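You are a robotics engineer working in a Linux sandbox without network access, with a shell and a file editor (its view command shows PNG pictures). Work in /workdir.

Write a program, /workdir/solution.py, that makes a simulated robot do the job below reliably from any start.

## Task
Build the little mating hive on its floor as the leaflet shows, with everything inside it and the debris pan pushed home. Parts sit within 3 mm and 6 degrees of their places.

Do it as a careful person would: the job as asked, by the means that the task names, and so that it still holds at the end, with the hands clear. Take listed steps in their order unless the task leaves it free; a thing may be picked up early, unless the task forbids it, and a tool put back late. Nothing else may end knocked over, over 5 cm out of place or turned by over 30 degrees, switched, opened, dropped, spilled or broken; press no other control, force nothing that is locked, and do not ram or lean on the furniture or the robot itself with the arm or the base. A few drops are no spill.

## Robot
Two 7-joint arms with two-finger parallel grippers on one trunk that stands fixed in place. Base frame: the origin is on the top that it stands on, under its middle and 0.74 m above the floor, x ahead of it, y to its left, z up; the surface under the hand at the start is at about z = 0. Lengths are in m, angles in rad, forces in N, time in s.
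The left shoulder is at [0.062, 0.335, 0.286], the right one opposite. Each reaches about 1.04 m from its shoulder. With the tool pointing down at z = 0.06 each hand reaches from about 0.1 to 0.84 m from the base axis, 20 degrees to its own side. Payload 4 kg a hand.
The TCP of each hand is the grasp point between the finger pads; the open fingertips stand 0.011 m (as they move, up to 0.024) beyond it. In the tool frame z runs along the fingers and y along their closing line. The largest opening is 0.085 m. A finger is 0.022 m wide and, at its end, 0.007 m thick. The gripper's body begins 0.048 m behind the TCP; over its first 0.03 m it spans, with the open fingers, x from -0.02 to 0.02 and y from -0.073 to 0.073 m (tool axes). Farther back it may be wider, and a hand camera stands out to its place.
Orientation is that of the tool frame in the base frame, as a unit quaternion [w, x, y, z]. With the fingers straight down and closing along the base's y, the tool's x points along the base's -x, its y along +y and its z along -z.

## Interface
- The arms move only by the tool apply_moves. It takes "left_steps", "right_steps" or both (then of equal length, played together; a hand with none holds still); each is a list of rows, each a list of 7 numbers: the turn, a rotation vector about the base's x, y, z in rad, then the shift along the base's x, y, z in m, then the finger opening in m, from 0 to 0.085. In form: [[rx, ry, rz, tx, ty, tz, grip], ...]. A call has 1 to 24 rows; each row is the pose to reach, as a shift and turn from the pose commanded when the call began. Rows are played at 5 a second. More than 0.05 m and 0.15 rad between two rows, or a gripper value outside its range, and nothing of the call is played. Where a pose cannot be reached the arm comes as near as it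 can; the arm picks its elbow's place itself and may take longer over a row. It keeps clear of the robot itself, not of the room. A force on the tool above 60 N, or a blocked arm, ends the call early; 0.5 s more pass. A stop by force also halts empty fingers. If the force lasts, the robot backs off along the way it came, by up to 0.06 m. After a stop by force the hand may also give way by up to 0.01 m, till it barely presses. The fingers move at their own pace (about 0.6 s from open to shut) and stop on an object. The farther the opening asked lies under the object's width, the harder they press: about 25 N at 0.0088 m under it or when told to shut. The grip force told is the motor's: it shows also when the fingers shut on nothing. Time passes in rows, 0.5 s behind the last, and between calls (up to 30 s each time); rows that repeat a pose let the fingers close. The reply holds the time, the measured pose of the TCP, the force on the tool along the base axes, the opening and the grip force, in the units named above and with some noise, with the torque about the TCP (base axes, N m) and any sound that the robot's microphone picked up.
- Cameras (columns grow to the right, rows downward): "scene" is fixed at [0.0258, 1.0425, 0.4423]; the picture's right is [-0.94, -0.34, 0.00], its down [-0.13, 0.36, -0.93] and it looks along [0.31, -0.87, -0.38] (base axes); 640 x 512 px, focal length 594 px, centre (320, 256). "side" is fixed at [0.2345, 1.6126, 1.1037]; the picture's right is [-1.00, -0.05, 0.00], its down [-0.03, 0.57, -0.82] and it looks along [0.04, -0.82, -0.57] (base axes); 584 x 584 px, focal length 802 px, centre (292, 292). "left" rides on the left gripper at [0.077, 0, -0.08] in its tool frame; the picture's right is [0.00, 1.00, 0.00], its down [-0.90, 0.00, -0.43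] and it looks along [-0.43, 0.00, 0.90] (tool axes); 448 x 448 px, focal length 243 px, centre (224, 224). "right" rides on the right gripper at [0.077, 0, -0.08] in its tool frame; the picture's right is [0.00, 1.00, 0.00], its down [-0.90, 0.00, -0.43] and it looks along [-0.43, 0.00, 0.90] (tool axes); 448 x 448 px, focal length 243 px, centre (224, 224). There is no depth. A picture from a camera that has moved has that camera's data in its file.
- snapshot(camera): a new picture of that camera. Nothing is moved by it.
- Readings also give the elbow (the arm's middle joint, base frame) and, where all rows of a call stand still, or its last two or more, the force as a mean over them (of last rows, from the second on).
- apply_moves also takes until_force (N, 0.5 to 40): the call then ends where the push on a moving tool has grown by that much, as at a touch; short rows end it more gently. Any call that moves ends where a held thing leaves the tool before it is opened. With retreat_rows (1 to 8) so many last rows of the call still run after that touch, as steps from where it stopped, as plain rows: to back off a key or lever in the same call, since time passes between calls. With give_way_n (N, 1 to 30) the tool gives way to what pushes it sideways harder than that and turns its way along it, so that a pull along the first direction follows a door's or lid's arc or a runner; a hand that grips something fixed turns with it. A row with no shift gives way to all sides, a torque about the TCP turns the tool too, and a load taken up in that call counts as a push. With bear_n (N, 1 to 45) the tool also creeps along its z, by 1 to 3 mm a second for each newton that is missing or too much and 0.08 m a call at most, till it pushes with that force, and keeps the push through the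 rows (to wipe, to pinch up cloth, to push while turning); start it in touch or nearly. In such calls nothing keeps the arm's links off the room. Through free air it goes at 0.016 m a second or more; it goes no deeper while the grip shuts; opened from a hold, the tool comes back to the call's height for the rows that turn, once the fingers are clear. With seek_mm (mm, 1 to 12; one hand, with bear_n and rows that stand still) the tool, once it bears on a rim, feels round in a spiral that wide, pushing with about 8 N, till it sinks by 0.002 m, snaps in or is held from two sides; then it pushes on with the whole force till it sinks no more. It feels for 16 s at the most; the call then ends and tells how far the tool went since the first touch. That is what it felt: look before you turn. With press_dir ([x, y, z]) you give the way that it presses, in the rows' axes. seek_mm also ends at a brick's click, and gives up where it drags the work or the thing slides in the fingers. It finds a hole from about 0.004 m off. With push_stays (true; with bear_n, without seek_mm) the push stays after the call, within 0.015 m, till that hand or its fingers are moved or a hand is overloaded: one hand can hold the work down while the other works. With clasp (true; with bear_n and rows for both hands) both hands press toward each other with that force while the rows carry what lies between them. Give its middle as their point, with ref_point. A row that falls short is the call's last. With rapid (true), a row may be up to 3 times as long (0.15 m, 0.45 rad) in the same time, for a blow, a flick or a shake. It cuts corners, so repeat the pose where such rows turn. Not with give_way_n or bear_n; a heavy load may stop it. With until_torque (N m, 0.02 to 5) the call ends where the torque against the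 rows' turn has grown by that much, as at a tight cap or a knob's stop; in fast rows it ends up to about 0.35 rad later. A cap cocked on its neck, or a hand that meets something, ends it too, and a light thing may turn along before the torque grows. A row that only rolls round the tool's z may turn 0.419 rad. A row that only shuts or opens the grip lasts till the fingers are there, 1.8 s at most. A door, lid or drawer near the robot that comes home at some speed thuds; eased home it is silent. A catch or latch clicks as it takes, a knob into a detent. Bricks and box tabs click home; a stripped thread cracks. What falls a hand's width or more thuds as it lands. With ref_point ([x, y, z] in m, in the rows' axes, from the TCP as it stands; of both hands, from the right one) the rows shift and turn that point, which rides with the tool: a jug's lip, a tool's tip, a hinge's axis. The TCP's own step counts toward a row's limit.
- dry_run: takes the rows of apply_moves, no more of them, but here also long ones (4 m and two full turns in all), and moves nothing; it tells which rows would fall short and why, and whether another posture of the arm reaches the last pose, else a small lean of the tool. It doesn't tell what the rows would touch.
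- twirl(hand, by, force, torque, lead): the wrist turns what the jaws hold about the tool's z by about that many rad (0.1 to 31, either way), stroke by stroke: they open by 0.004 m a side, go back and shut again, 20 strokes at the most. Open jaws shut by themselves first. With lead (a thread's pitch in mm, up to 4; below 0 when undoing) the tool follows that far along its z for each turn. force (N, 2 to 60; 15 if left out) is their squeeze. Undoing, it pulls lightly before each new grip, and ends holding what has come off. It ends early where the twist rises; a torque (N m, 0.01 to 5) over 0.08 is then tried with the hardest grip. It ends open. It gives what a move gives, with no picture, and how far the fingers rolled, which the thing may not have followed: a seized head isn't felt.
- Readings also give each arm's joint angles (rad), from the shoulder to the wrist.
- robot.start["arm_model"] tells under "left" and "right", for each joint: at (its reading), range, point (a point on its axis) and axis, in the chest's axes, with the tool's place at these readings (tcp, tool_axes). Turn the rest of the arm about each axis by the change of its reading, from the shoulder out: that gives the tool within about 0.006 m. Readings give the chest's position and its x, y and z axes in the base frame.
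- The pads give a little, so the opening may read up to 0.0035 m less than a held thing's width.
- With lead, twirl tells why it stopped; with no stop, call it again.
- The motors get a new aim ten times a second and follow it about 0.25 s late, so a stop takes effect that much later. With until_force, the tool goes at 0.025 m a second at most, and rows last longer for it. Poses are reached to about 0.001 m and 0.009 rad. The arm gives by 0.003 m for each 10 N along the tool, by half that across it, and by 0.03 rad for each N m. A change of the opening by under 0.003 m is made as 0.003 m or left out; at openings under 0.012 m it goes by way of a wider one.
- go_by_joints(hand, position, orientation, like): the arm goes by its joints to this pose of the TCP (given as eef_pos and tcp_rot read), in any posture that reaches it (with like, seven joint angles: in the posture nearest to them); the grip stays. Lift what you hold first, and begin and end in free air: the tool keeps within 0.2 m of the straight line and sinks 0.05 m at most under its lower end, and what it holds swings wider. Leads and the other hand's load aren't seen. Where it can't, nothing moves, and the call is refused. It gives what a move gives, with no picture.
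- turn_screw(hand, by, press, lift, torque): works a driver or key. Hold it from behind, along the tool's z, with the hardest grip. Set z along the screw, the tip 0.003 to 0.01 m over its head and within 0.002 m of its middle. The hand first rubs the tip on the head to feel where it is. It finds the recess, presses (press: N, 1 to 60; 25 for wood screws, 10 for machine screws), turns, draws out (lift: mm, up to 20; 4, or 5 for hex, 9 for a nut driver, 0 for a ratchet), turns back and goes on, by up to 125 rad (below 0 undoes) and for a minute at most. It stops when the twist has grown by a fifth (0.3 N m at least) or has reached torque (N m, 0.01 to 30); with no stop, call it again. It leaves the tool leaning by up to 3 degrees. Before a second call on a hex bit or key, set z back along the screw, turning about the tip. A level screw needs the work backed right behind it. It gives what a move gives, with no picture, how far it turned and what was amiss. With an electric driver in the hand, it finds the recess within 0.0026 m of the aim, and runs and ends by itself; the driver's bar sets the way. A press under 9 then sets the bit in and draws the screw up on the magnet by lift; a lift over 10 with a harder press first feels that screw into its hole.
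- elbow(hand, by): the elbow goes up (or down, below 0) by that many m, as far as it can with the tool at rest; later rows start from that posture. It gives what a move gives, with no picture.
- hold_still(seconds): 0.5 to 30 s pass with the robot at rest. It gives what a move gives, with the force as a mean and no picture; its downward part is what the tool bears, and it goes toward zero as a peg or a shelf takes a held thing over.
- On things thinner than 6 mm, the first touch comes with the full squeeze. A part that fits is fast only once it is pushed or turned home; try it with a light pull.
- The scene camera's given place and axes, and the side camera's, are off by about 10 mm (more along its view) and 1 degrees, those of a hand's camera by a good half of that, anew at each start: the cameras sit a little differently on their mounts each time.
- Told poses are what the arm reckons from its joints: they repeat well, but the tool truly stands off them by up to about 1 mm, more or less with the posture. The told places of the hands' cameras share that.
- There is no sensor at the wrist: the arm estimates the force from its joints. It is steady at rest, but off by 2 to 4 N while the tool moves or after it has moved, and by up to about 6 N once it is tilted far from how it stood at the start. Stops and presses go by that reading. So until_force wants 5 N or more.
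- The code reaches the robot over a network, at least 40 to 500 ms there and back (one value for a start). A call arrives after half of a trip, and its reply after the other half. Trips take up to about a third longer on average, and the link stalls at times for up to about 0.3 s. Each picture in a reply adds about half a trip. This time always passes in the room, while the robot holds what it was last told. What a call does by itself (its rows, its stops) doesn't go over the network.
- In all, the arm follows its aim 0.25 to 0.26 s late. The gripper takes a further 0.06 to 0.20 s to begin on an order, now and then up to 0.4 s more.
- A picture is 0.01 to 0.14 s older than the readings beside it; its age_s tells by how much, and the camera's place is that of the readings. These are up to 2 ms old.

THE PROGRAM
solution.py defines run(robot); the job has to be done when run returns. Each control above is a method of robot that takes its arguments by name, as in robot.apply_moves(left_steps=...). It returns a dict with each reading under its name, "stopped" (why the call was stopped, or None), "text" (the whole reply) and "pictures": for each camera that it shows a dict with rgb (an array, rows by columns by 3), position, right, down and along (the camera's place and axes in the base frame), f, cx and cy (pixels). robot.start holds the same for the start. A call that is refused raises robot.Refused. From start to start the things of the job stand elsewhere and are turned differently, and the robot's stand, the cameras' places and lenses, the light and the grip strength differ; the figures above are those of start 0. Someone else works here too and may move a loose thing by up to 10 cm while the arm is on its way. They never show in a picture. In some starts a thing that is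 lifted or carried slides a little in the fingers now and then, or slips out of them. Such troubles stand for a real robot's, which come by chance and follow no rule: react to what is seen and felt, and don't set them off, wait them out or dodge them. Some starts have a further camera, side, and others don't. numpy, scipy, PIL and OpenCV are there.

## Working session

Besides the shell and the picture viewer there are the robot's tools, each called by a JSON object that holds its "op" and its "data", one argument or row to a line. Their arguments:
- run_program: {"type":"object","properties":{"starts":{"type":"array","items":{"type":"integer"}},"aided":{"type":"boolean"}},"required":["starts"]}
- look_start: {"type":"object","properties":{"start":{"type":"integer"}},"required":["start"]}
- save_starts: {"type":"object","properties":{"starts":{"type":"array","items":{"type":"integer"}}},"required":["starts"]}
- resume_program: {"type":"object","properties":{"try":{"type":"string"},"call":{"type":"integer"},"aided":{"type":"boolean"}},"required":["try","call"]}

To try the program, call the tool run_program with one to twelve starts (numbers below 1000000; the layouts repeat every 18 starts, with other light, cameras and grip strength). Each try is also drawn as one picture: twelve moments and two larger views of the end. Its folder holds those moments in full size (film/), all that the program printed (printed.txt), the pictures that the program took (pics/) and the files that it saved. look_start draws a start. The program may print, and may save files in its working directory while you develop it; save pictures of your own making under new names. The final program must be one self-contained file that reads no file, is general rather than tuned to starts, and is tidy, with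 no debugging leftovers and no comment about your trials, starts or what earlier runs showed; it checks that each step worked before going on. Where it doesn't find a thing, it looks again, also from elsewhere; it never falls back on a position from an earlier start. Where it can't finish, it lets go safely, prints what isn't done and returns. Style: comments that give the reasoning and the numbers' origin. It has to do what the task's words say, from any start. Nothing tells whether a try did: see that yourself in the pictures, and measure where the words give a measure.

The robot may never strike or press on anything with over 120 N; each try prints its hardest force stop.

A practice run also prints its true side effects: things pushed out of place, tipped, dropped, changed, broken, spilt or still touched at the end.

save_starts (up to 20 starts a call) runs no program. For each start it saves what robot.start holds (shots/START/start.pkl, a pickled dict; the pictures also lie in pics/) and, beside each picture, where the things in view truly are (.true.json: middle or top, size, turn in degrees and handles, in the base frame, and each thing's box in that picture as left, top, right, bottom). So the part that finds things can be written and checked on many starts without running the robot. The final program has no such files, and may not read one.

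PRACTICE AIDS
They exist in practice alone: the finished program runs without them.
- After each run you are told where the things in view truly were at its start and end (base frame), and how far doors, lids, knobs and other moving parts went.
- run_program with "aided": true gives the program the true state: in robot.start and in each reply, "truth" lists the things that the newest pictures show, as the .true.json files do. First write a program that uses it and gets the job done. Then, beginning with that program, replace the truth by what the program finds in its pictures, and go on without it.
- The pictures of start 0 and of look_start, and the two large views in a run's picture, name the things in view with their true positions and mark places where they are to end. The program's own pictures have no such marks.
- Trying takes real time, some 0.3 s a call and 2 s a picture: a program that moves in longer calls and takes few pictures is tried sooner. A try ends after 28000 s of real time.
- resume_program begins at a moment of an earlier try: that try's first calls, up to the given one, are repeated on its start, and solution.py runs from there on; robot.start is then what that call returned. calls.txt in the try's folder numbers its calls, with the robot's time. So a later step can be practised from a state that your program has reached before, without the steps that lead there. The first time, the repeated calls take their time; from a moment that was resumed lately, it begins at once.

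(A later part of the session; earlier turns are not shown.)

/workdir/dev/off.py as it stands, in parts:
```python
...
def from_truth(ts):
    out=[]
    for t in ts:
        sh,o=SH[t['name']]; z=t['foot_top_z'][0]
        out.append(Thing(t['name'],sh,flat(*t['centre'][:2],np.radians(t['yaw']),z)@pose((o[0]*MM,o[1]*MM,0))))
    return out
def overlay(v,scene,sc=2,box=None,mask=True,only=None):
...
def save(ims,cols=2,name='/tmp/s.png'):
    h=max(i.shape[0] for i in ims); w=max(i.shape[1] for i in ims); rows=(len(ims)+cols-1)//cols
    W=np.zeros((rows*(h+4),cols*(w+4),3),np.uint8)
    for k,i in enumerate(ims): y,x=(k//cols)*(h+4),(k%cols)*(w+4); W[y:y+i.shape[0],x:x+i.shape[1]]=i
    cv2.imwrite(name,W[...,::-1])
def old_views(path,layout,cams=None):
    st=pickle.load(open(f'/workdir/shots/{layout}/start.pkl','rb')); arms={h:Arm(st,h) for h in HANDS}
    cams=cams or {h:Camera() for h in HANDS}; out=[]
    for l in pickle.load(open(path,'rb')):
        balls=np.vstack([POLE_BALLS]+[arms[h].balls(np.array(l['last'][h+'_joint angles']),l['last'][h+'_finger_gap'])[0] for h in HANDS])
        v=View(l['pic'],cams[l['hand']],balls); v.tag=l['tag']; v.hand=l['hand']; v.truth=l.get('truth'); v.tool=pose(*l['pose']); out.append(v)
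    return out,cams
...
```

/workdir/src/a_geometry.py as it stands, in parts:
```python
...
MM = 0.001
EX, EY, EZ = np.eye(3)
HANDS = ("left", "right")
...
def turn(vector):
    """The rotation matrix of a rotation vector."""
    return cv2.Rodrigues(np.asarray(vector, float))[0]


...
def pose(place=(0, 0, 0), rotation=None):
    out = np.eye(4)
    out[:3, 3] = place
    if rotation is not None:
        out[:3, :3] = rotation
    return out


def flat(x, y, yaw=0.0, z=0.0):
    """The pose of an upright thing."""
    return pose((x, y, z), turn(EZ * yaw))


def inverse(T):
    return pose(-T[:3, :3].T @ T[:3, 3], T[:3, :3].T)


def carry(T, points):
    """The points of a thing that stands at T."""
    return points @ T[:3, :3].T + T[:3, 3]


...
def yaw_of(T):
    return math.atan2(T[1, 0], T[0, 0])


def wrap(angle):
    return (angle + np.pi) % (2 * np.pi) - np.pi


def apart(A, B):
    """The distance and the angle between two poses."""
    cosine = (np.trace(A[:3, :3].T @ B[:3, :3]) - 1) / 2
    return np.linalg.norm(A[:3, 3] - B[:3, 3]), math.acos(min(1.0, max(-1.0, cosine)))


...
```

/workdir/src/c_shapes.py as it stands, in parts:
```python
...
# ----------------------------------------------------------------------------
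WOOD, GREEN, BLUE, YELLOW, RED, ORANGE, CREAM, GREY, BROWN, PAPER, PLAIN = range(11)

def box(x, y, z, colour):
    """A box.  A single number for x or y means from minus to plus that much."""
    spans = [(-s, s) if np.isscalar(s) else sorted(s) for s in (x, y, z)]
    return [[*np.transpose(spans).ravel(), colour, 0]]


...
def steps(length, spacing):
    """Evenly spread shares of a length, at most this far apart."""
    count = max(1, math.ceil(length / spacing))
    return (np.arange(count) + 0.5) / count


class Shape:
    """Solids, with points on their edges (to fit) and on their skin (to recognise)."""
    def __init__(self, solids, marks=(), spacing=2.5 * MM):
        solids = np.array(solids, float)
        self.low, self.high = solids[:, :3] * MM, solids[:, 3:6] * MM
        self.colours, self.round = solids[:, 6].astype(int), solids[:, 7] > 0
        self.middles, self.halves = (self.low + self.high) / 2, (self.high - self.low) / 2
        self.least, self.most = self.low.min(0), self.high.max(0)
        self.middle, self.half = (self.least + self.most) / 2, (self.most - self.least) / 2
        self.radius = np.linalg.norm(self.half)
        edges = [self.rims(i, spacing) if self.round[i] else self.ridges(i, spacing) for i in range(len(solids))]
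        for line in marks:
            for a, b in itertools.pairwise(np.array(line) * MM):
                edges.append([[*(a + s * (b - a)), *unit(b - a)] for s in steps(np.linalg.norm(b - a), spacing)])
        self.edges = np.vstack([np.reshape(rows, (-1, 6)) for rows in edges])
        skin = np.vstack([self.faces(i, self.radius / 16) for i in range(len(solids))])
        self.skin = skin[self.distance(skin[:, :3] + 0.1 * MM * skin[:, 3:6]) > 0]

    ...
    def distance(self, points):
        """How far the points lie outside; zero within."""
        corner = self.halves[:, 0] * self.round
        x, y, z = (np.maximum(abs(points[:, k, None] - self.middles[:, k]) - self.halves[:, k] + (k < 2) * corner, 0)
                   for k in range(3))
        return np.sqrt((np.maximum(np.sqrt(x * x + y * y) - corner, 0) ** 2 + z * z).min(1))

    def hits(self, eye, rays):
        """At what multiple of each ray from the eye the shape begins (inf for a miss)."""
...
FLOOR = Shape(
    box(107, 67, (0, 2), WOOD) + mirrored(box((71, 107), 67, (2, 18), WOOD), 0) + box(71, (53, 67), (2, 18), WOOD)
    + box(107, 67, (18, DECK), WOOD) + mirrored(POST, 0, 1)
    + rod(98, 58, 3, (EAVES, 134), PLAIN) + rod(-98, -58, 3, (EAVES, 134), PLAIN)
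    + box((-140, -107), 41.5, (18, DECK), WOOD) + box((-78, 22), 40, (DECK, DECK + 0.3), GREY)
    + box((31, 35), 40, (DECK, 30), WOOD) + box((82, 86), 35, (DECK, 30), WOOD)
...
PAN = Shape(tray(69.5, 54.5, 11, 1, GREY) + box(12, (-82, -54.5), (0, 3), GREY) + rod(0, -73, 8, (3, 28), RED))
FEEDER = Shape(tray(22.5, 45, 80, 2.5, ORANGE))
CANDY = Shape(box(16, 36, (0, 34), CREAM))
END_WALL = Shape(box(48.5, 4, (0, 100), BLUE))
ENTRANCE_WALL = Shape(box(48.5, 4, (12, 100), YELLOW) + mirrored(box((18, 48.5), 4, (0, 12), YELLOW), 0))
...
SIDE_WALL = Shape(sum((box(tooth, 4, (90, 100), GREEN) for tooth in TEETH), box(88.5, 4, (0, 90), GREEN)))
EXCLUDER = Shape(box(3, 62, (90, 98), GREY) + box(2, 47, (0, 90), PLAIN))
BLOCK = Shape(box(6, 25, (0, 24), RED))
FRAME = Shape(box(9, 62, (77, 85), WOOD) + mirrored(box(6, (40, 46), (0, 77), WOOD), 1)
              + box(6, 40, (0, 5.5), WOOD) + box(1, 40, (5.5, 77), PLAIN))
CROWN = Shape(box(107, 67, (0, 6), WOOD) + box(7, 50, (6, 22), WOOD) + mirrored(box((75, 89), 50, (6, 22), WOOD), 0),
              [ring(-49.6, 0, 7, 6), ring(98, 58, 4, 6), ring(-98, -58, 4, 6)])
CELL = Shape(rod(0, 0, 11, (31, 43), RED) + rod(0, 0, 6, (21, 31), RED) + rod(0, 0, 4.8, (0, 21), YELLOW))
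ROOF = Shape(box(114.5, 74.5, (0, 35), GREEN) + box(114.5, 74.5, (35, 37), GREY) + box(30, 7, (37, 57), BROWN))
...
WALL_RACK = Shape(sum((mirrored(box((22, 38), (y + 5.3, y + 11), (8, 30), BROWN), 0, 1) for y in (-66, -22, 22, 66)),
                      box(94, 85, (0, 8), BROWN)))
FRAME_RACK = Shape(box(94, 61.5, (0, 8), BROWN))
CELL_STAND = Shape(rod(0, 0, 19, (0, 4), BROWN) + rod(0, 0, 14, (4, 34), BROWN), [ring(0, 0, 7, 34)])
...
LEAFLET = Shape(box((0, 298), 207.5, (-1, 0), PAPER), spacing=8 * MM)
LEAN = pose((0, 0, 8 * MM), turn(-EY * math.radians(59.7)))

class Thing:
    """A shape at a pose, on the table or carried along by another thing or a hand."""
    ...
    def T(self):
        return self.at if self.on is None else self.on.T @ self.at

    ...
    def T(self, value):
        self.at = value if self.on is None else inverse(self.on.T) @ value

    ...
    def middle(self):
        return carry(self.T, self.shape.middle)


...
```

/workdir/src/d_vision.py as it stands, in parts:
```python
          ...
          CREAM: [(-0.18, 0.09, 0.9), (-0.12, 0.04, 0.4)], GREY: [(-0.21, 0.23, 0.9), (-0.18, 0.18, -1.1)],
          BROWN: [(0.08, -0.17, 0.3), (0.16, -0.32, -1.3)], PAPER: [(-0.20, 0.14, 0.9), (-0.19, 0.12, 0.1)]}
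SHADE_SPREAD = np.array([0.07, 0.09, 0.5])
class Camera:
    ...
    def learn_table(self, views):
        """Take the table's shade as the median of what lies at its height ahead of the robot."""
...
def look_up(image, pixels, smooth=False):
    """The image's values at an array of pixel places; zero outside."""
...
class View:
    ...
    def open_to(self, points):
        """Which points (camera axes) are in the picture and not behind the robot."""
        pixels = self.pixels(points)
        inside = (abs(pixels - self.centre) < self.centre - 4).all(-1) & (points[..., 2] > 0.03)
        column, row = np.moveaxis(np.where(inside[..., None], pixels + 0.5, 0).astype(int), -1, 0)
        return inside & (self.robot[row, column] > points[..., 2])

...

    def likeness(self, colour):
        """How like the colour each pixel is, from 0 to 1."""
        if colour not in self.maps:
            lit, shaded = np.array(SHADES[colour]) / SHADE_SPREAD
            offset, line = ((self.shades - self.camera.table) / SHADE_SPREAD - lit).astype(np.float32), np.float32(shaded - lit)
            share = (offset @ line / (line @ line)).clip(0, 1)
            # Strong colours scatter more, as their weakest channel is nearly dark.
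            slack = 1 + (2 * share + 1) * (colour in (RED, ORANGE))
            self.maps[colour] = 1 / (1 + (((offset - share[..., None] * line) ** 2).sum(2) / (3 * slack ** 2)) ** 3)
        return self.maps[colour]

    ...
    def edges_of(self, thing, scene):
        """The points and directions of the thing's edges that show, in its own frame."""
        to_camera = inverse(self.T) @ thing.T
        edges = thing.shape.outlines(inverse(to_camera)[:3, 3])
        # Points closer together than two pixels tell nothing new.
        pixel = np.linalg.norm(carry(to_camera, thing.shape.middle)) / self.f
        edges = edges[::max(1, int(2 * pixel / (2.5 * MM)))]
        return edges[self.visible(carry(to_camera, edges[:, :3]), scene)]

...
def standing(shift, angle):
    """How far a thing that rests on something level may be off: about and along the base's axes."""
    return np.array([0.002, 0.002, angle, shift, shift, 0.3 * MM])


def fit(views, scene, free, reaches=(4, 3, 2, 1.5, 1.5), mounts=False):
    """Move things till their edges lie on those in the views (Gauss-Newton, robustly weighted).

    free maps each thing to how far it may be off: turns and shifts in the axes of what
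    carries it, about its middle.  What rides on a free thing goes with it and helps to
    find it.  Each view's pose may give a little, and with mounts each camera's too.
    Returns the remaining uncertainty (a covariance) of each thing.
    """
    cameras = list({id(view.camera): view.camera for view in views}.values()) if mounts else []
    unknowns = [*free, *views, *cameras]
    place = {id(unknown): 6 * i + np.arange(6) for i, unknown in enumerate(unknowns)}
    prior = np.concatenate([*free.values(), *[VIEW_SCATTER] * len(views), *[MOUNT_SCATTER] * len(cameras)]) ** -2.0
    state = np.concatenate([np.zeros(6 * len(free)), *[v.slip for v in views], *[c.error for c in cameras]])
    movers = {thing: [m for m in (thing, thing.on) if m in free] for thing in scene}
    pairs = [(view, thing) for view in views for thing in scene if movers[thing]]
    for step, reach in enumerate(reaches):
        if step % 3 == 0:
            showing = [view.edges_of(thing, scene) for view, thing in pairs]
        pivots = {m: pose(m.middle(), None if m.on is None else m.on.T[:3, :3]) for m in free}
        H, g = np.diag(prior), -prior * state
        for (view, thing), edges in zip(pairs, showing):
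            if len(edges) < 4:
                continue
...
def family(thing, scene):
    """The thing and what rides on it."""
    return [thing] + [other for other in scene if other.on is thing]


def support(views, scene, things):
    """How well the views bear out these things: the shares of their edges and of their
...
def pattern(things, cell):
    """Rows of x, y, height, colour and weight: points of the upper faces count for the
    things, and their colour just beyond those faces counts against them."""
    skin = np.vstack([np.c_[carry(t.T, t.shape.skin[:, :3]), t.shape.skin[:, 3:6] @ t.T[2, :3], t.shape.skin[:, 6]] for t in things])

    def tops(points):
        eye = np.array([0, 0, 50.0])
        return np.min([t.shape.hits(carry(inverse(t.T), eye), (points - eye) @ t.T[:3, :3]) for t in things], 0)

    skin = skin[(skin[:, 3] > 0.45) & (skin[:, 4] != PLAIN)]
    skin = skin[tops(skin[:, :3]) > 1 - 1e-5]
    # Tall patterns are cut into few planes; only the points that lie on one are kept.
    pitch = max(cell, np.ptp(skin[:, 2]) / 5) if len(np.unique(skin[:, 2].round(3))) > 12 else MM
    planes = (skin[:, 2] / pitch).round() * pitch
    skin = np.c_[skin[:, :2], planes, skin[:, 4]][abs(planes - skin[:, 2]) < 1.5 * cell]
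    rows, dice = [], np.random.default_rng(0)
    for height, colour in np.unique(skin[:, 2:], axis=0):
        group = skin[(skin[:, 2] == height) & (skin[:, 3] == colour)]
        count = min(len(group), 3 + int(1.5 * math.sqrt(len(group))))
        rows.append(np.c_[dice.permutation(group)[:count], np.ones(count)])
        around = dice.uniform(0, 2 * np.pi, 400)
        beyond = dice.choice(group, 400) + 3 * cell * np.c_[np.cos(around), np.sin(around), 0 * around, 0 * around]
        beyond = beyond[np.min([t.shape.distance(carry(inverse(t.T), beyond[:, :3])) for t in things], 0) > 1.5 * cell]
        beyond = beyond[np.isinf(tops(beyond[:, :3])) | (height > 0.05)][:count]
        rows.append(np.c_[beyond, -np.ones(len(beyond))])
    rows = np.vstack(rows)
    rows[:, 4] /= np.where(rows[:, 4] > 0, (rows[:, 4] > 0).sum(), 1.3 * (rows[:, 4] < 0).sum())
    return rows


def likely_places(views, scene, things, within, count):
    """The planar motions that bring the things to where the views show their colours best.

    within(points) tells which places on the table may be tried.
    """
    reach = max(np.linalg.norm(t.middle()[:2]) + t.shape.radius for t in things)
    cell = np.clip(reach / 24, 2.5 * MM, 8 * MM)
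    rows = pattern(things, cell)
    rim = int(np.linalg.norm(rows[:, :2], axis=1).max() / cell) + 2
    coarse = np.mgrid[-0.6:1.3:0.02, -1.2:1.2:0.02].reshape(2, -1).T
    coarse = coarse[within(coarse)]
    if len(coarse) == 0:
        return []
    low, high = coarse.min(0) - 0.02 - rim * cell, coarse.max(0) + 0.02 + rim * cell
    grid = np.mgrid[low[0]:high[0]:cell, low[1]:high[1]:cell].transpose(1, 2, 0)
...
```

```bash
cd /workdir && cat > src/e_world.py <<'E'

# ----------------------------------------------------------------------------
# What is known of the table.
# ----------------------------------------------------------------------------
HALF_TURN = flat(0, 0, np.pi)
UPRIGHT = [np.eye(4)]


class World:
    """The things of the job; those that have been found make up the scene."""

    def __init__(self):
        def new(name, shape, at=np.eye(4), on=None):
            return Thing(name, shape, at, on)

        self.room = new("room", ROOM)
        self.leaflet = new("leaflet", LEAFLET, LEAN, self.room)
        self.floor, self.pan = new("floor", FLOOR), new("debris pan", PAN)
        self.feeder, self.candy = new("feeder", FEEDER), new("candy", CANDY)
        self.block, self.crown = new("entrance block", BLOCK), new("crown board", CROWN)
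        self.cell, self.roof = new("queen cell", CELL), new("roof", ROOF)
        self.stand = new("cell stand", CELL_STAND)
        # The racks hold their parts 44 and 46 mm apart, on a base 8 mm thick.
        self.wall_rack, self.frame_rack = new("wall rack", WALL_RACK), new("frame rack", FRAME_RACK)
        walls = zip(("entrance wall", "end wall", "side wall", "side wall"), (ENTRANCE_WALL, END_WALL, SIDE_WALL, SIDE_WALL))
        self.entrance_wall, self.end_wall, *self.side_walls = (
            new(name, shape, flat(0, (44 * i - 66) * MM, z=8 * MM), self.wall_rack) for i, (name, shape) in enumerate(walls))
        frames = zip(("frame", "frame", "frame", "excluder"), (FRAME, FRAME, FRAME, EXCLUDER))
        *self.frames, self.excluder = (
            new(name, shape, flat((46 * i - 69) * MM, 0, z=8 * MM), self.frame_rack) for i, (name, shape) in enumerate(frames))
        self.things = [thing for value in vars(self).values() for thing in np.atleast_1d(value)]
        self.scene = []

    def on_table(self, places, margin=0.0):
        """Which places lie on the table, as far as that is known."""
        if self.room not in self.scene:
            return np.linalg.norm(places - [0.3, 0], axis=1) < 0.9
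        local = carry(inverse(self.room.T), np.c_[places, np.zeros(len(places))])[:, :2]
        return ((local > TABLE[0] + margin) & (local < TABLE[1] - margin)).all(1)

    def forget(self, thing):
        self.scene = [other for other in self.scene if other not in family(thing, self.things)]

    def find(self, thing, views, rests=UPRIGHT, near=None, mounts=False):
        """Search the views for the thing (with what rides on it), lying in one of these ways.

        near is a place and a distance to keep to.  If it is found it joins the scene.
        """
        def within(places):
            return self.on_table(places) & (near is None or np.linalg.norm(places - near[0][:2], axis=1) < near[1])

        self.forget(thing)
        group = family(thing, self.things)
        # The racks' bases are of the table's colour, so their parts speak for them.
        telling = group[1:] or group
        before, trials = thing.T, []
        for rest in rests:
            thing.T = rest
            trials += [move @ rest for move in likely_places(views, self.scene, telling, within, 5 if len(rests) == 1 else 3)]
        best, best_pose = 0, before
        for trial in trials:
            thing.T = trial
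            score = self.try_out(thing, telling, views, mounts)
            LOG.append((thing.name, trial, thing.T, self.last_support))
            if score > best:
                best, best_pose = score, thing.T
            if best > 0.6:
                break
        thing.T = best_pose
        if best > 0:
            self.scene += group
        return best > 0

    def try_out(self, thing, telling, views, mounts):
        """Fit a guess and tell how good it is: zero if the pictures don't bear it out."""
        scene = self.scene + family(thing, self.things)
        views = sorted(views, key=lambda v: -v.worth(telling))[:4]
        kept = [(view.slip, view.camera.error) for view in views]
        rough = (9, 7, 6) if mounts or thing is self.room else ()
        fit(views, scene, {thing: standing(15 * MM, 0.2)}, (*rough, 5, 4, 3, 2, 1.5), mounts, telling)
        if thing.shape in (CROWN, FLOOR):
            self.orient(thing, views, scene)
        edges, colours, length = self.last_support = support(views, scene, telling)
        for view, (slip, error) in zip(views, kept):
            view.slip, view.camera.error = slip, error
        return edges * colours if edges > 0.3 and colours > 0.3 and length > 25 else 0

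    def orient(self, thing, views, scene):
        """Of the two ways round that a nearly symmetric thing may stand, take the one that fits."""
        ways, scores = (thing.T, thing.T @ HALF_TURN), []
        for thing.T in ways:
            scores.append(support(views, scene, [thing])[0])
        thing.T = ways[np.argmax(scores)]
LOG = []
E
python3 - <<'E'
p='/workdir/src/c_shapes.py'; s=open(p).read()
s=s.replace('''LEAN = pose(''','''# From its lower edge: the table, and the leaflet's stand and the two walls behind it.
TABLE = np.array([[-686, -700], [214, 680]]) * MM
ROOM = Shape(box((80, 190), 130, (0, 120), PLAIN) + box((214, 400), 900, (0, 1500), PLAIN)
             + box((-900, 400), (-900, -700), (0, 1500), PLAIN), spacing=1.0)
LEAN = pose(''')
open(p,'w').write(s)
p='/workdir/src/d_vision.py'; s=open(p).read()
s=s.replace('''def fit(views, scene, free, reaches=(4, 3, 2, 1.5, 1.5), mounts=False):''','''def fit(views, scene, free, reaches=(4, 3, 2, 1.5, 1.5), mounts=False, using=None):''')
s=s.replace('''for thing in scene if movers[thing]]''','''for thing in using or scene if movers[thing]]''')
s=s.replace('''    def likeness(self''','''    def worth(self, things):
        """How much of the things is in the picture, and how large."""
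        points = carry(inverse(self.T), np.vstack([carry(t.T, t.shape.skin[::40, :3]) for t in things]))
        return (self.open_to(points) / np.linalg.norm(points, axis=1)).mean()

    def likeness(self''')
s=s.replace('''    reach = max(np.linalg.norm(t.middle()[:2]) + t.shape.radius for t in things)
    cell = np.clip(reach / 24, 2.5 * MM, 8 * MM)''','''    cell = np.clip(max(t.shape.radius for t in things) / 26, 2.5 * MM, 10 * MM)''')
open(p,'w').write(s)
E
cat > /tmp/t4.py <<'E'
exec(open('/workdir/dev/off.py').read())
def err(t,tr):
    c=[x for x in tr if x.shape is t.shape]
    if not c: return ''
    x=min(c,key=lambda x:apart(x.T,t.T)[0]); return '%.0fmm %.0fdeg'%(apart(x.T,t.T)[0]*1000,np.degrees(wrap(yaw_of(t.T)-yaw_of(x.T))))
for S in eval(sys.argv[1]):
    V,cams=old_views(f'/workdir/runs/009_start{S}/log.pkl',S-18); tr=from_truth(true_things(S-18))
    for h in HANDS: cams[h].learn_table([v for v in V if v.hand==h])
    W=World(); print('==',S)
    for t in [W.room,W.floor,W.wall_rack,W.frame_rack,W.crown,W.pan,W.roof,W.feeder,W.candy,W.cell,W.block,W.stand]:
        t0=time.time(); LOG.clear(); big=t in(W.floor,W.wall_rack,W.frame_rack,W.crown); ok=W.find(t,V,mounts=big)
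        if ok and big: fit(V,W.scene,{x:standing(10*MM,0.1) for x in W.scene if x.on is None and x is not W.room},(7,5,4,3,2,1.5),True,[x for x in W.scene if x.shape not in(WALL_RACK,FRAME_RACK)])
        print(' ',t.name,ok,'%.1fs'%(time.time()-t0),err(family(t,W.things)[-1],tr) if t is not W.room else (t.T[:2,3],np.degrees(yaw_of(t.T)).round(1)),' | '.join('%.2f %.2f %d%s'%(*l[3],'*' if l[2] is t.T else '') for l in LOG))
    print([(c.error*1000).round(1).tolist() for c in cams.values()])
save([overlay(v,W.scene,only=W.scene[1:]) for v in V[::2]])
E
python3 /tmp/t4.py '[18,21]'
```

```text
== 18
  room True 0.7s (array([ 0.7578, -0.0384]), np.float64(-107.4)) 0.00 0.00 0 | 0.40 0.82 70* | 0.00 0.00 0 | 0.00 0.00 0 | 0.00 0.00 0
  floor True 1.5s 2mm -1deg 0.76 0.95 6394
  wall rack True 2.4s 0mm -0deg 0.79 0.82 8152
  frame rack False 2.0s 376mm 95deg 0.00 0.00 0 | 0.00 0.00 0 | 0.20 0.34 1510 | 0.21 0.25 1960 | 0.20 0.23 1972
  crown board True 1.7s 3mm -0deg 0.82 0.87 5710
  debris pan True 1.3s 3mm 0deg 0.72 0.87 1514*
  roof False 0.8s 700mm 177deg 0.25 0.58 680 | 0.19 0.73 308 | 0.12 0.61 236 | 0.12 0.56 308 | 0.12 0.59 636
  feeder False 1.4s 545mm 87deg 0.03 0.33 728 | 0.00 0.27 588 | 0.11 0.30 576 | 0.01 0.25 550 | 0.01 0.31 614
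  candy False 1.1s 429mm -115deg 0.00 0.00 0 | 0.00 0.00 0 | 0.00 0.00 0 | 0.00 0.00 0 | 0.00 0.00 0
  queen cell True 0.8s 4mm 51deg 0.78 0.76 742* | 0.45 0.55 530 | 0.34 0.60 452 | 0.28 0.60 480
  entrance block True 0.8s 5mm 179deg 0.78 0.92 284*
  cell stand True 1.3s  0.00 0.00 0 | 0.25 0.29 308 | 0.40 0.56 310* | 0.01 0.77 604 | 0.00 0.00 0
[[-8.6, 3.5, 2.4, -2.7, 1.2, 2.9], [0.0, 0.0, 0.0, 0.0, 0.0, 0.0]]
== 21
  room True 0.6s (array([0.7104, 0.3629]), np.float64(158.0)) 0.08 0.49 358 | 0.20 0.83 798 | 0.00 0.00 0 | 0.41 0.76 102* | 0.00 0.00 0
  floor True 3.3s 4mm 0deg 0.58 0.94 21848 | 0.21 0.76 19230 | 0.14 0.30 1754 | 0.06 0.41 2332 | 0.16 0.56 2760
  wall rack False 2.1s 250mm 12deg 0.16 0.10 2318 | 0.15 0.04 1118 | 0.07 0.09 1584 | 0.21 0.05 1310 | 0.25 0.17 2654
  frame rack True 2.6s 8mm 0deg 0.41 0.87 3002 | 0.51 0.93 3216 | 0.23 0.60 4352 | 0.16 0.49 3064 | 0.35 0.76 3706
  crown board False 0.5s 182mm -108deg 
  debris pan True 1.1s 524mm 177deg 0.00 0.00 0 | 0.00 0.00 0 | 0.33 0.78 512* | 0.15 0.69 586 | 0.06 0.76 606
  roof True 0.7s 7mm 175deg 0.32 0.80 350* | 0.10 0.58 282 | 0.03 0.64 344 | 0.34 0.67 268 | 0.00 0.00 0
  feeder False 1.4s 720mm -80deg 0.15 0.73 346 | 0.18 0.85 348 | 0.07 0.68 218 | 0.00 0.43 190 | 0.00 0.56 88
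  candy False 1.1s 610mm -87deg 0.00 0.00 0 | 0.27 0.51 154 | 0.27 0.78 296 | 0.00 0.00 0 | 0.21 0.56 332
  queen cell False 0.6s 134mm -43deg 
  entrance block False 0.7s 241mm 179deg 
  cell stand False 1.2s  0.11 0.82 212 | 0.11 0.79 170 | 0.01 0.75 362 | 0.09 0.67 302 | 0.09 0.85 208
[[0.0, 0.0, 0.0, 0.0, 0.0, 0.0], [-0.9, -6.8, -3.6, -3.3, 1.6, -5.0]]
```

```bash
cd /workdir && sed -i 's/beyond = beyond\[np.isinf(tops(beyond\[:, :3\])) | (height > 0.05)\]\[:count\]/beyond = beyond[np.isinf(tops(beyond[:, :3]))][:count]/' src/d_vision.py && cat > /tmp/t5.py <<'E'
exec(open('/workdir/dev/off.py').read())
S=21
V,cams=old_views(f'/workdir/runs/009_start{S}/log.pkl',S-18)
for h in HANDS: cams[h].learn_table([v for v in V if v.hand==h])
W=World(); r=pattern([W.leaflet],0.01); print(len(r),np.unique(r[:,2]),(r[:,4]<0).sum())
c=likely_places(V,[],[W.leaflet],W.on_table,5); print([(x[:2,3],np.degrees(yaw_of(x))) for x in c])
W.room.T=flat(.47,.247,np.radians(92))
save([overlay(v,[W.leaflet],1) for v in V[:4]]+[np.dstack([v.likeness(PAPER)*255]*3) for v in V[:4]]+[overlay(v,[W.leaflet],1) for v in V[4:]],4)
E
python3 /tmp/t5.py
```

```text
159 [0.     0.0501 0.1001 0.1502 0.2002 0.2503] 78
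[(array([0.2643, 0.5341]), np.float64(-75.6818191181436)), (array([0.1857, 0.6029]), np.float64(-165.6818147924326)), (array([0.4313, 0.2295]), np.float64(79.77272995830036)), (array([0.7162, 0.3868]), np.float64(157.49999584510033)), (array([0.0088, 0.4752]), np.float64(42.954544010927854))]
```

View /tmp/s.png

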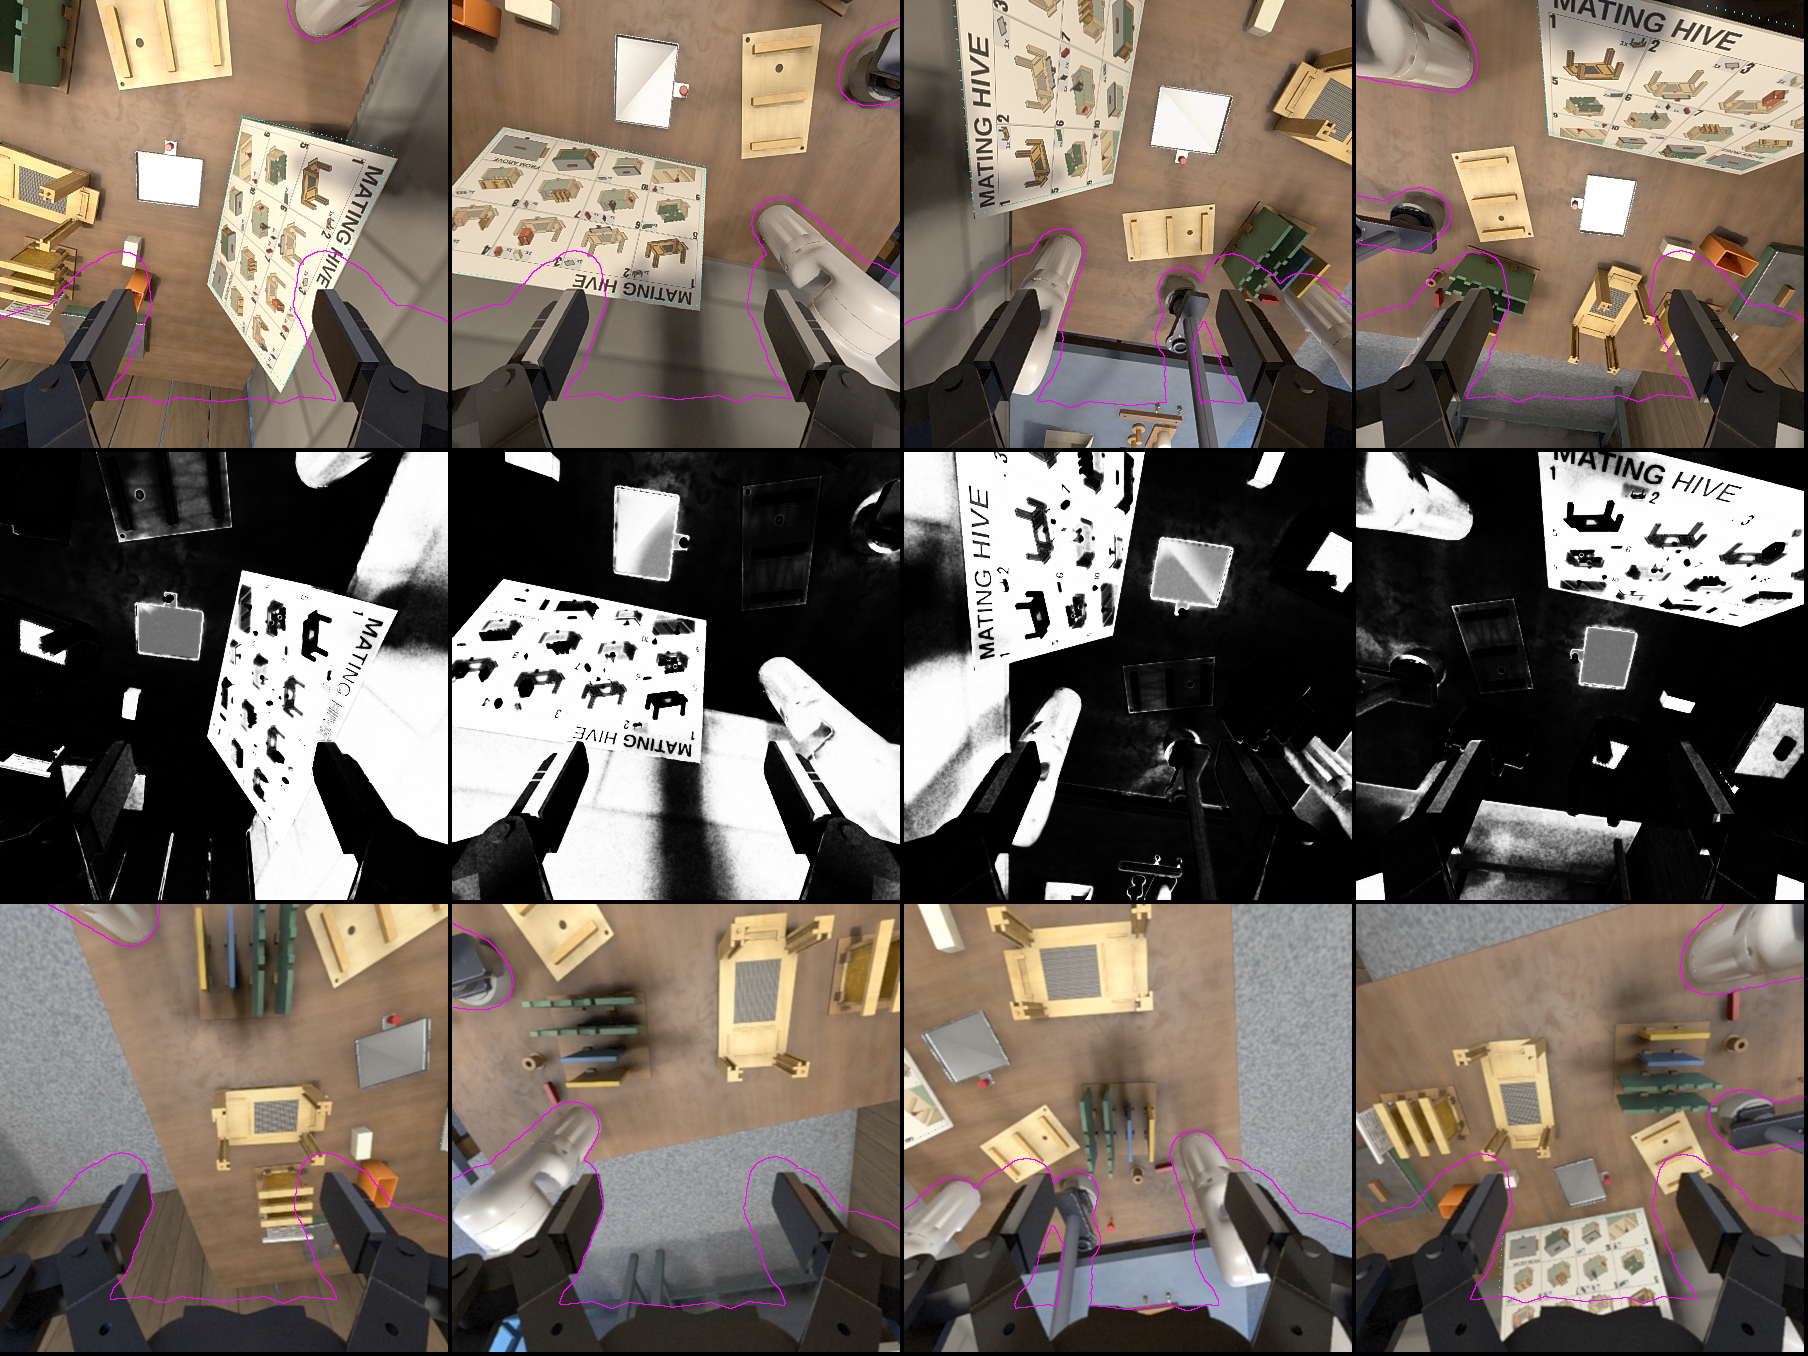

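```bash
cd /workdir && python3 - <<'E'
p='/workdir/src/c_shapes.py'; s=open(p).read()
s=s.replace("BROWN, PAPER, PLAIN = range(11)","BROWN, PAPER, VENEER, PLAIN = range(12)")
a=s.index("# From its lower edge"); b=s.index("LEAN = pose(")
s=s[:a]+'''# From its lower edge: the table top, and the leaflet's stand and the two walls behind it.
TABLE = Shape(box((-686, 214), (-700, 680), (-1, 0), VENEER), spacing=8 * MM)
ROOM = Shape(box((80, 190), 130, (0, 120), PLAIN) + box((214, 400), 900, (0, 1500), PLAIN)
             + box((-900, 400), (-900, -700), (0, 1500), PLAIN), spacing=1.0)
'''+s[b:]
s=s.replace("        self.radius = np.linalg.norm(self.half)\n","        self.radius, self.spacing = np.linalg.norm(self.half), spacing\n")
open(p,'w').write(s)
p='/workdir/src/d_vision.py'; s=open(p).read()
s=s.replace("PAPER: [(-0.20, 0.14, 0.9), (-0.19, 0.12, 0.1)]}","PAPER: [(-0.20, 0.14, 0.9), (-0.19, 0.12, 0.3)],\n          VENEER: [(-0.02, 0.02, 0.2), (0.03, -0.04, -0.9)]}")
s=s.replace("int(2 * pixel / (2.5 * MM))","int(2 * pixel / thing.shape.spacing)")
s=s.replace("/ 26, 2.5 * MM, 10 * MM)","/ 26, 2.5 * MM, 15 * MM)")
open(p,'w').write(s)
p='/workdir/src/e_world.py'; s=open(p).read()
s=s.replace('''self.leaflet = new("leaflet", LEAFLET, LEAN, self.room)''','''self.leaflet, self.table = new("leaflet", LEAFLET, LEAN, self.room), new("table", TABLE, on=self.room)''')
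s=s.replace("(local > TABLE[0] + margin) & (local < TABLE[1] - margin)","(local > TABLE.least[:2] + margin) & (local < TABLE.most[:2] - margin)")
s=s.replace("            self.scene += group\n","            self.scene += [member for member in group if member is not self.table]\n")
open(p,'w').write(s)
E
sed -i 's/^save(.*/save([overlay(v,W.scene,only=W.scene[1:]+[W.table]) for v in V[::2]])/' /tmp/t4.py; python3 /tmp/t4.py '[18,21,22]'
```

```text
== 18
  room False 1.0s (array([0., 0.]), np.float64(0.0)) 0.12 0.61 984 | 0.21 0.63 902 | 0.10 0.63 1196 | 0.13 0.66 960 | 0.00 0.00 0
  floor True 1.9s 1mm -0deg 0.70 0.90 17034
  wall rack True 2.9s 1mm 0deg 0.79 0.82 8152
  frame rack True 4.3s 1mm -0deg 0.79 0.96 8470
  crown board True 2.4s 1mm 0deg 0.82 0.87 6642
  debris pan True 1.9s 1mm -0deg 0.77 0.94 5950*
  roof True 1.1s 1mm -0deg 0.08 0.61 272 | 0.12 0.57 634 | 0.09 0.38 3678 | 0.14 0.61 236 | 0.60 0.47 2074*
  feeder False 3.0s 545mm 87deg 0.12 0.75 3082 | 0.10 0.63 3126 | 0.13 0.53 3228 | 0.14 0.62 3164 | 0.05 0.28 536
  candy True 2.1s 1mm 0deg 0.79 0.92 1124*
  queen cell True 1.5s 1mm -23deg 0.77 0.74 858* | 0.34 0.58 486 | 0.26 0.59 540
  entrance block True 1.5s 1mm 180deg 0.77 0.90 322*
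  cell stand False 2.5s  0.07 0.72 290 | 0.06 0.65 126 | 0.05 0.68 312 | 0.09 0.77 290 | 0.09 0.75 304
[[-9.0, 8.4, -7.7, -3.5, 0.9, 3.0], [-4.5, -1.2, -7.5, 2.8, -5.3, 1.9]]
== 21
  room True 1.4s (array([0.47  , 0.2442]), np.float64(90.5)) 0.67 0.76 1880* | 0.17 0.73 1804 | 0.15 0.73 2060 | 0.12 0.73 1760 | 0.10 0.71 2454
  floor True 4.3s 4mm -0deg 0.61 0.94 22080 | 0.19 0.73 18656 | 0.07 0.31 2932 | 0.13 0.47 3948 | 0.17 0.52 20122
  wall rack True 3.2s 2mm 1deg 0.69 0.64 9414 | 0.33 0.39 9270
  frame rack True 4.6s 3mm -0deg 0.44 0.83 3712 | 0.61 0.91 4092 | 0.29 0.64 5090 | 0.15 0.49 4512 | 0.34 0.73 4486
  crown board True 2.6s 1mm 1deg 0.81 0.85 7028
  debris pan True 1.2s 2mm 0deg 0.77 0.97 5916*
  roof True 1.0s 2mm 179deg 0.67 0.84 830* | 0.30 0.65 824 | 0.16 0.29 850 | 0.06 0.24 542 | 0.07 0.25 732
  feeder True 1.2s 4mm 3deg 0.44 0.85 610 | 0.67 0.91 744*
  candy True 1.2s 19mm 179deg 0.52 0.79 606* | 0.44 0.78 780 | 0.38 0.76 760 | 0.33 0.47 744 | 0.23 0.76 810
  queen cell True 0.8s 2mm -149deg 0.68 0.67 184* | 0.23 0.71 738 | 0.22 0.66 686
  entrance block True 0.8s 3mm -0deg 0.75 0.86 350*
  cell stand False 1.2s  0.09 0.83 206 | 0.13 0.80 208 | 0.11 0.71 1224 | 0.14 0.97 206 | 0.01 0.74 436
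[[-0.6, -2.7, -3.6, -0.0, -7.0, -0.6], [-2.1, -11.3, 6.7, -4.0, 1.1, -5.3]]
== 22
  room False 1.2s (array([0., 0.]), np.float64(0.0)) 0.14 0.74 2494 | 0.21 0.78 1824 | 0.15 0.78 2070 | 0.15 0.58 1784 | 0.01 0.79 512
  floor True 1.9s 2mm -0deg 0.67 0.94 17360
  wall rack True 2.6s 1mm -0deg 0.70 0.61 3476
  frame rack True 5.5s 1mm -0deg 0.65 0.85 10104 | 0.52 0.74 10144 | 0.40 0.69 10054 | 0.27 0.53 10214
  crown board True 2.2s 2mm 0deg 0.82 0.70 1562 | 0.07 0.51 1354
  debris pan True 1.9s 1mm 0deg 0.82 0.89 3624*
  roof True 0.9s 1mm 180deg 0.80 0.94 2404*
  feeder True 2.7s 0mm -180deg 0.74 0.59 3026* | 0.19 0.52 2996 | 0.13 0.45 2944 | 0.15 0.49 356 | 0.07 0.50 570
  candy True 2.0s 0mm 179deg 0.78 0.75 650* | 0.43 0.72 630 | 0.42 0.58 664 | 0.11 0.81 116 | 0.13 0.90 172
  queen cell True 1.4s 1mm -104deg 0.63 0.89 1038* | 0.31 0.75 154 | 0.29 0.58 142 | 0.25 0.63 190 | 0.37 0.33 594
  entrance block True 1.4s 1mm 3deg 0.19 0.50 112 | 0.38 0.54 86 | 0.71 0.91 106*
  cell stand True 2.4s  0.18 0.83 464 | 0.15 0.78 422 | 0.06 0.93 260 | 0.34 0.95 236 | 0.34 0.95 234*
[[-0.1, 12.3, 6.8, 0.5, 0.4, 0.0], [1.2, 2.6, -2.3, -4.3, -1.6, -9.5]]
```

```bash
cd /workdir && python3 - <<'E'
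p='/workdir/src/d_vision.py'; s=open(p).read()
a=s.index("# ----------------------------------------------------------------------------\n# Searching.")
s=s[:a]+'''# ----------------------------------------------------------------------------
# Searching.  The pictures are laid onto level planes at the heights of a thing's
# upper faces, and its pattern of colours and edges is slid and turned over them.
# ----------------------------------------------------------------------------
EDGE = -1


def pattern(things, cell):
    """Rows of x, y, height, colour (or EDGE), direction and weight, for the things seen from
    above.  Their faces and edges count for them, their colour just beyond counts against."""
    def uncovered(points, slack):
        eye = 50 * EZ
        return np.min([t.shape.hits(carry(inverse(t.T), eye), (points - eye) @ t.T[:3, :3]) for t in things], 0) > 1 + slack

    rows = []
    for thing in things:
        skin, edges = thing.shape.skin, thing.shape.edges
        skin = skin[(skin[:, 3:6] @ thing.T[2, :3] > 0.45) & (skin[:, 6] != PLAIN)]
        rows.append(np.c_[carry(thing.T, skin[:, :3]), skin[:, 6], np.zeros(len(skin))])
        along = edges[:, 3:] @ thing.T[:3, :3].T
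        level = abs(along[:, 2]) < 0.3
        # Edges on the ground are hidden from half of all sides.
        edges = np.c_[carry(thing.T, edges[:, :3]), np.full(len(edges), EDGE), np.arctan2(along[:, 1], along[:, 0])][level]
        rows.append(edges[edges[:, 2] > thing.middle()[2] * (thing.shape.half[2] > 7 * MM and thing.shape is not FLOOR)- MM])
    rows = np.vstack(rows)
    rows = rows[uncovered(rows[:, :3], -1e-5)]
    # Heights within a cell of one another share a plane, and the six fullest planes are kept.
    heights, groups, dice = [], [], np.random.default_rng(0)
    while len(rows) and len(heights) < 6:
        counts = (abs(rows[::7, None, 2] - rows[:, 2]) < 0.6 * cell).sum(1)
        on_plane = abs(rows[:, 2] - rows[::7, 2][counts.argmax()]) < 0.6 * cell
        heights.append(np.median(rows[on_plane, 2]))
        rows[on_plane, 2] = heights[-1]
        groups += [rows[on_plane & (rows[:, 3] == kind)] for kind in np.unique(rows[on_plane, 3])]
        rows = rows[abs(rows[:, 2] - heights[-1]) > max(0.6 * cell, np.ptp(rows[:, 2]) * (cell > 10 * MM) / 8)]
    faces, lines, beyond = [], [], []
    for group in groups:
        count = 2 + int(2 * math.sqrt(len(group)))
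        (lines if group[0, 3] == EDGE else faces).append(dice.permutation(group)[:count])
        if group[0, 3] != EDGE:
            around = dice.uniform(0, 2 * np.pi, 600)
            outside = dice.choice(group, 600)
            outside[:, :2] += 3 * cell * np.c_[np.cos(around), np.sin(around)]
            clear = np.min([t.shape.distance(carry(inverse(t.T), outside[:, :3])) for t in things], 0) > 1.5 * cell
            beyond.append(outside[clear & uncovered(outside[:, :3], 1)][:count])
    return np.vstack([np.c_[rows, np.full(len(rows), weight / max(len(rows), 1))]
                      for rows, weight in zip(map(np.vstack, (faces, lines, beyond)), (0.5, 1.0, -0.3))])


def plane_evidence(views, scene, grid, wanted):
    """For each wanted (height, colour or EDGE): what the views show over the grid at that height.

    An edge is a complex number of twice its direction, so that edges which agree add up.
    """
    sums = {key: [0, 0.1] for key in wanted}
    for view in views:
        depths, from_base = view.depths(scene), inverse(view.T)
        level = (grid @ from_base[:3, :2].T + from_base[:3, 3]).astype(np.float32)
        for height in {key[0] for key in wanted}:
            points = level + np.float32(height * from_base[:3, 2])
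            pixels = view.pixels(points).astype(np.float32)
            shown = (points[..., 2] > 0.03) & (look_up(depths, pixels) > points[..., 2] + 0.003)
            weight = cv2.erode(np.float32(shown), None) / np.einsum("ijk,ijk->ij", points, points)
            for key in (key for key in wanted if key[0] == height and weight.any()):
                if key[1] == EDGE:
                    shades = look_up(view.shades, pixels)
                    x, y = cv2.Sobel(shades, -1, 0, 1), cv2.Sobel(shades, -1, 1, 0)
                    xx, yy, xy = (np.einsum("ijk,ijk->ij", a, b) for a, b in ((x, x), (y, y), (x, y)))
                    # A step of 12 % (four times that, after Sobel) counts half.
                    value = (yy - xx - 2j * xy) / (xx + yy + 0.5 ** 2)
                else:
                    value = look_up(view.likeness(int(key[1])), pixels)
                sums[key] = sums[key][0] + weight * value, sums[key][1] + weight
    means = {key: total / weight + np.zeros(grid.shape[:2]) for key, (total, weight) in sums.items()}
    return {key: [cv2.GaussianBlur(np.float32(part), (0, 0), 0.7) for part in (mean.real, mean.imag)] for key, mean in means.items()}


def likely_places(views, scene, things, within, count):
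    """The planar motions that bring the things to where the views show them best.

    within(points) tells which places on the table may be tried.
    """
    cell = np.clip(max(t.shape.radius for t in things) / 24, 2.5 * MM, 15 * MM)
    rows = pattern(things, cell)
    rim = int(np.linalg.norm(rows[:, :2], axis=1).max() / cell) + 2
    coarse = np.mgrid[-0.6:1.3:0.02, -1.2:1.2:0.02].reshape(2, -1).T
    coarse = coarse[within(coarse)]
    if len(coarse) == 0:
        return []
    low, high = coarse.min(0) - 0.02 - rim * cell, coarse.max(0) + 0.02 + rim * cell
    grid = np.mgrid[low[0]:high[0]:cell, low[1]:high[1]:cell].transpose(1, 2, 0)
    planes = plane_evidence(views, scene, grid, {tuple(key) for key in rows[:, 2:4]})
    inner = grid[rim:-rim, rim:-rim]
    best, best_yaw = np.zeros((2, *inner.shape[:2]), np.float32)
    for yaw in 2 * np.pi * steps(2 * np.pi * rim, 2):
        total = np.zeros_like(best)
        cells = (rows[:, :2] @ turn(EZ * yaw)[:2, :2].T / cell).round().astype(int) + rim
        for (i, j), (height, kind, direction, weight) in zip(cells.tolist(), rows[:, 2:].tolist()):
            shares = (math.cos(2 * (direction + yaw)), math.sin(2 * (direction + yaw))) if kind == EDGE else (1,)
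            for plane, share in zip(planes[height, kind], shares):
                cv2.scaleAdd(plane[i:i + len(best), j:j + best.shape[1]], weight * share, total, total)
        best_yaw[total > best] = yaw
        best = np.maximum(best, total)
    best *= within(inner.reshape(-1, 2)).reshape(best.shape)
    peaks = np.argwhere((best == ndimage.maximum_filter(best, 7)) & (best > 0.12))
    peaks = sorted(map(tuple, peaks), key=lambda p: -best[p])[:count]
    SC[:] = [round(float(best[p]), 2) for p in peaks]
    return [flat(*inner[p], float(best_yaw[p])) for p in peaks if best[p] > 0.6 * best[peaks[0]]]
SC = []
'''
open(p,'w').write(s)
E
sed -i "s/' | '.join/SC,' | '.join/" /tmp/t4.py; python3 /tmp/t4.py '[18,21,22]'
```

```text
== 18
  room True 1.8s (array([0.5771, 0.0007]), np.float64(0.1)) [0.56, 0.42, 0.42, 0.42, 0.41] 0.45 0.76 1962* | 0.15 0.32 1754 | 0.15 0.64 1548 | 0.16 0.65 1412 | 0.16 0.65 1352
  floor True 4.3s 1mm -0deg [0.61, 0.5, 0.46, 0.39, 0.36] 0.60 0.89 17208 | 0.33 0.77 17786 | 0.16 0.50 18542 | 0.19 0.25 20844
  wall rack True 2.8s 0mm 0deg [0.6, 0.31, 0.3, 0.28, 0.27] 0.79 0.82 8150
  frame rack True 4.4s 1mm -0deg [1.06, 0.75, 0.59, 0.52, 0.39] 0.79 0.96 8474
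  crown board True 3.3s 14mm 0deg [0.94, 0.63, 0.61, 0.47, 0.42] 0.56 0.84 6536 | 0.45 0.64 3674 | 0.43 0.63 6070
  debris pan True 1.1s 1mm 0deg [0.75, 0.63, 0.55, 0.54, 0.54] 0.78 0.94 5950*
  roof True 1.0s 1mm 180deg [0.75, 0.44, 0.41, 0.39, 0.38] 0.62 0.47 2066*
  feeder True 1.9s 2mm 179deg [0.96, 0.54, 0.53, 0.52, 0.52] 0.67 0.86 3130*
  candy True 1.6s 1mm 0deg [1.2, 0.67, 0.58, 0.57, 0.56] 0.79 0.92 1124*
  queen cell True 1.4s 1mm 39deg [0.94, 0.59, 0.52, 0.48, 0.43] 0.78 0.74 864* | 0.59 0.07 1018
  entrance block True 1.1s 1mm 180deg [1.1, 0.89, 0.57, 0.57, 0.53] 0.77 0.90 322*
  cell stand True 1.9s  [0.81, 0.52, 0.51, 0.49, 0.48] 0.76 0.35 2050* | 0.21 0.24 1314 | 0.24 0.26 2074 | 0.15 0.23 306
[[-8.8, 8.3, -7.6, -3.5, 1.1, 2.9], [-4.8, -1.3, -7.7, 2.8, -5.4, 1.8]]
== 21
  room True 1.7s (array([0.4624, 0.2455]), np.float64(90.6)) [0.65, 0.49, 0.45, 0.41, 0.41] 0.55 0.77 1876* | 0.15 0.69 2500 | 0.14 0.62 2708 | 0.11 0.52 2558 | 0.07 0.68 2086
  floor True 4.5s 4mm -0deg [0.6, 0.45, 0.36, 0.33, 0.31] 0.60 0.95 22172 | 0.19 0.49 18764 | 0.11 0.31 18366
  wall rack True 3.1s 2mm 1deg [0.51, 0.29, 0.25, 0.24, 0.24] 0.69 0.64 9414
  frame rack True 4.9s 3mm -0deg [0.93, 0.62, 0.5, 0.48, 0.47] 0.61 0.91 4088 | 0.40 0.75 5110
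  crown board True 2.7s 1mm 1deg [0.85, 0.65, 0.55, 0.39, 0.39] 0.81 0.85 7028
  debris pan True 1.1s 2mm 0deg [0.71, 0.68, 0.58, 0.58, 0.56] 0.36 0.77 1052 | 0.78 0.97 5914*
  roof True 0.9s 2mm -0deg [0.84, 0.43, 0.39, 0.37, 0.37] 0.67 0.83 838*
  feeder True 1.6s 4mm -0deg [1.03, 0.72, 0.6, 0.58, 0.55] 0.77 0.92 692*
  candy True 1.4s 2mm 180deg [1.13, 0.65, 0.62, 0.59, 0.57] 0.77 0.88 660*
  queen cell True 1.4s 1mm 0deg [0.93, 0.62, 0.54, 0.53, 0.35] 0.73 0.70 176* | 0.21 0.59 734
  entrance block True 1.1s 3mm -0deg [0.92, 0.92, 0.66, 0.65, 0.59] 0.75 0.86 354*
  cell stand True 1.6s  [0.75, 0.62, 0.6, 0.56, 0.53] 0.55 0.36 1022* | 0.13 0.27 344 | 0.11 0.59 308 | 0.12 0.55 366 | 0.22 0.22 1512
[[-0.6, -2.7, -3.6, -0.0, -7.0, -0.6], [-2.1, -11.3, 6.7, -4.0, 1.1, -5.3]]
== 22
  room True 1.8s (array([ 0.4806, -0.2393]), np.float64(-89.7)) [0.67, 0.61, 0.5, 0.45, 0.44] 0.47 0.75 1892* | 0.15 0.69 2756 | 0.19 0.75 1938 | 0.18 0.25 1990 | 0.04 0.44 2556
  floor True 2.6s 2mm -0deg [0.59, 0.43, 0.43, 0.39, 0.34] 0.71 0.91 18994
  wall rack True 2.7s 1mm -0deg [0.57, 0.41, 0.32, 0.31, 0.29] 0.70 0.61 3496 | 0.49 0.61 3280
  frame rack True 4.8s 1mm -0deg [0.98, 0.72, 0.56, 0.49, 0.42] 0.65 0.85 10104 | 0.52 0.74 10142
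  crown board True 2.3s 1mm 0deg [0.76, 0.5, 0.49, 0.45, 0.44] 0.81 0.70 1564 | 0.26 0.47 1456 | 0.37 0.57 1404
  debris pan True 1.5s 3mm 3deg [0.73, 0.63, 0.56, 0.56, 0.54] 0.65 0.85 3618* | 0.12 0.62 3612 | 0.07 0.12 5922 | 0.11 0.37 2834 | 0.12 0.72 2580
  roof True 0.9s 1mm -0deg [1.09, 0.43, 0.41, 0.41, 0.41] 0.79 0.94 2412*
  feeder True 1.4s 1mm -1deg [1.02, 0.58, 0.56, 0.55, 0.55] 0.74 0.62 3022*
  candy True 1.4s 1mm -1deg [1.2, 0.91, 0.65, 0.64, 0.63] 0.76 0.75 658* | 0.42 0.58 664
  queen cell True 1.4s 1mm -148deg [1.08, 0.54, 0.54, 0.5, 0.46] 0.63 0.89 1038*
  entrance block True 1.1s 1mm 1deg [0.81, 0.68, 0.67, 0.64, 0.63] 0.72 0.91 104*
  cell stand False 1.7s  [0.64, 0.64, 0.56, 0.53, 0.51] 0.15 0.79 432 | 0.17 0.77 388 | 0.16 0.06 208 | 0.12 0.20 212 | 0.16 0.01 282
[[-0.1, 12.3, 6.8, 0.5, 0.4, 0.0], [1.2, 2.6, -2.3, -4.3, -1.6, -9.5]]
```

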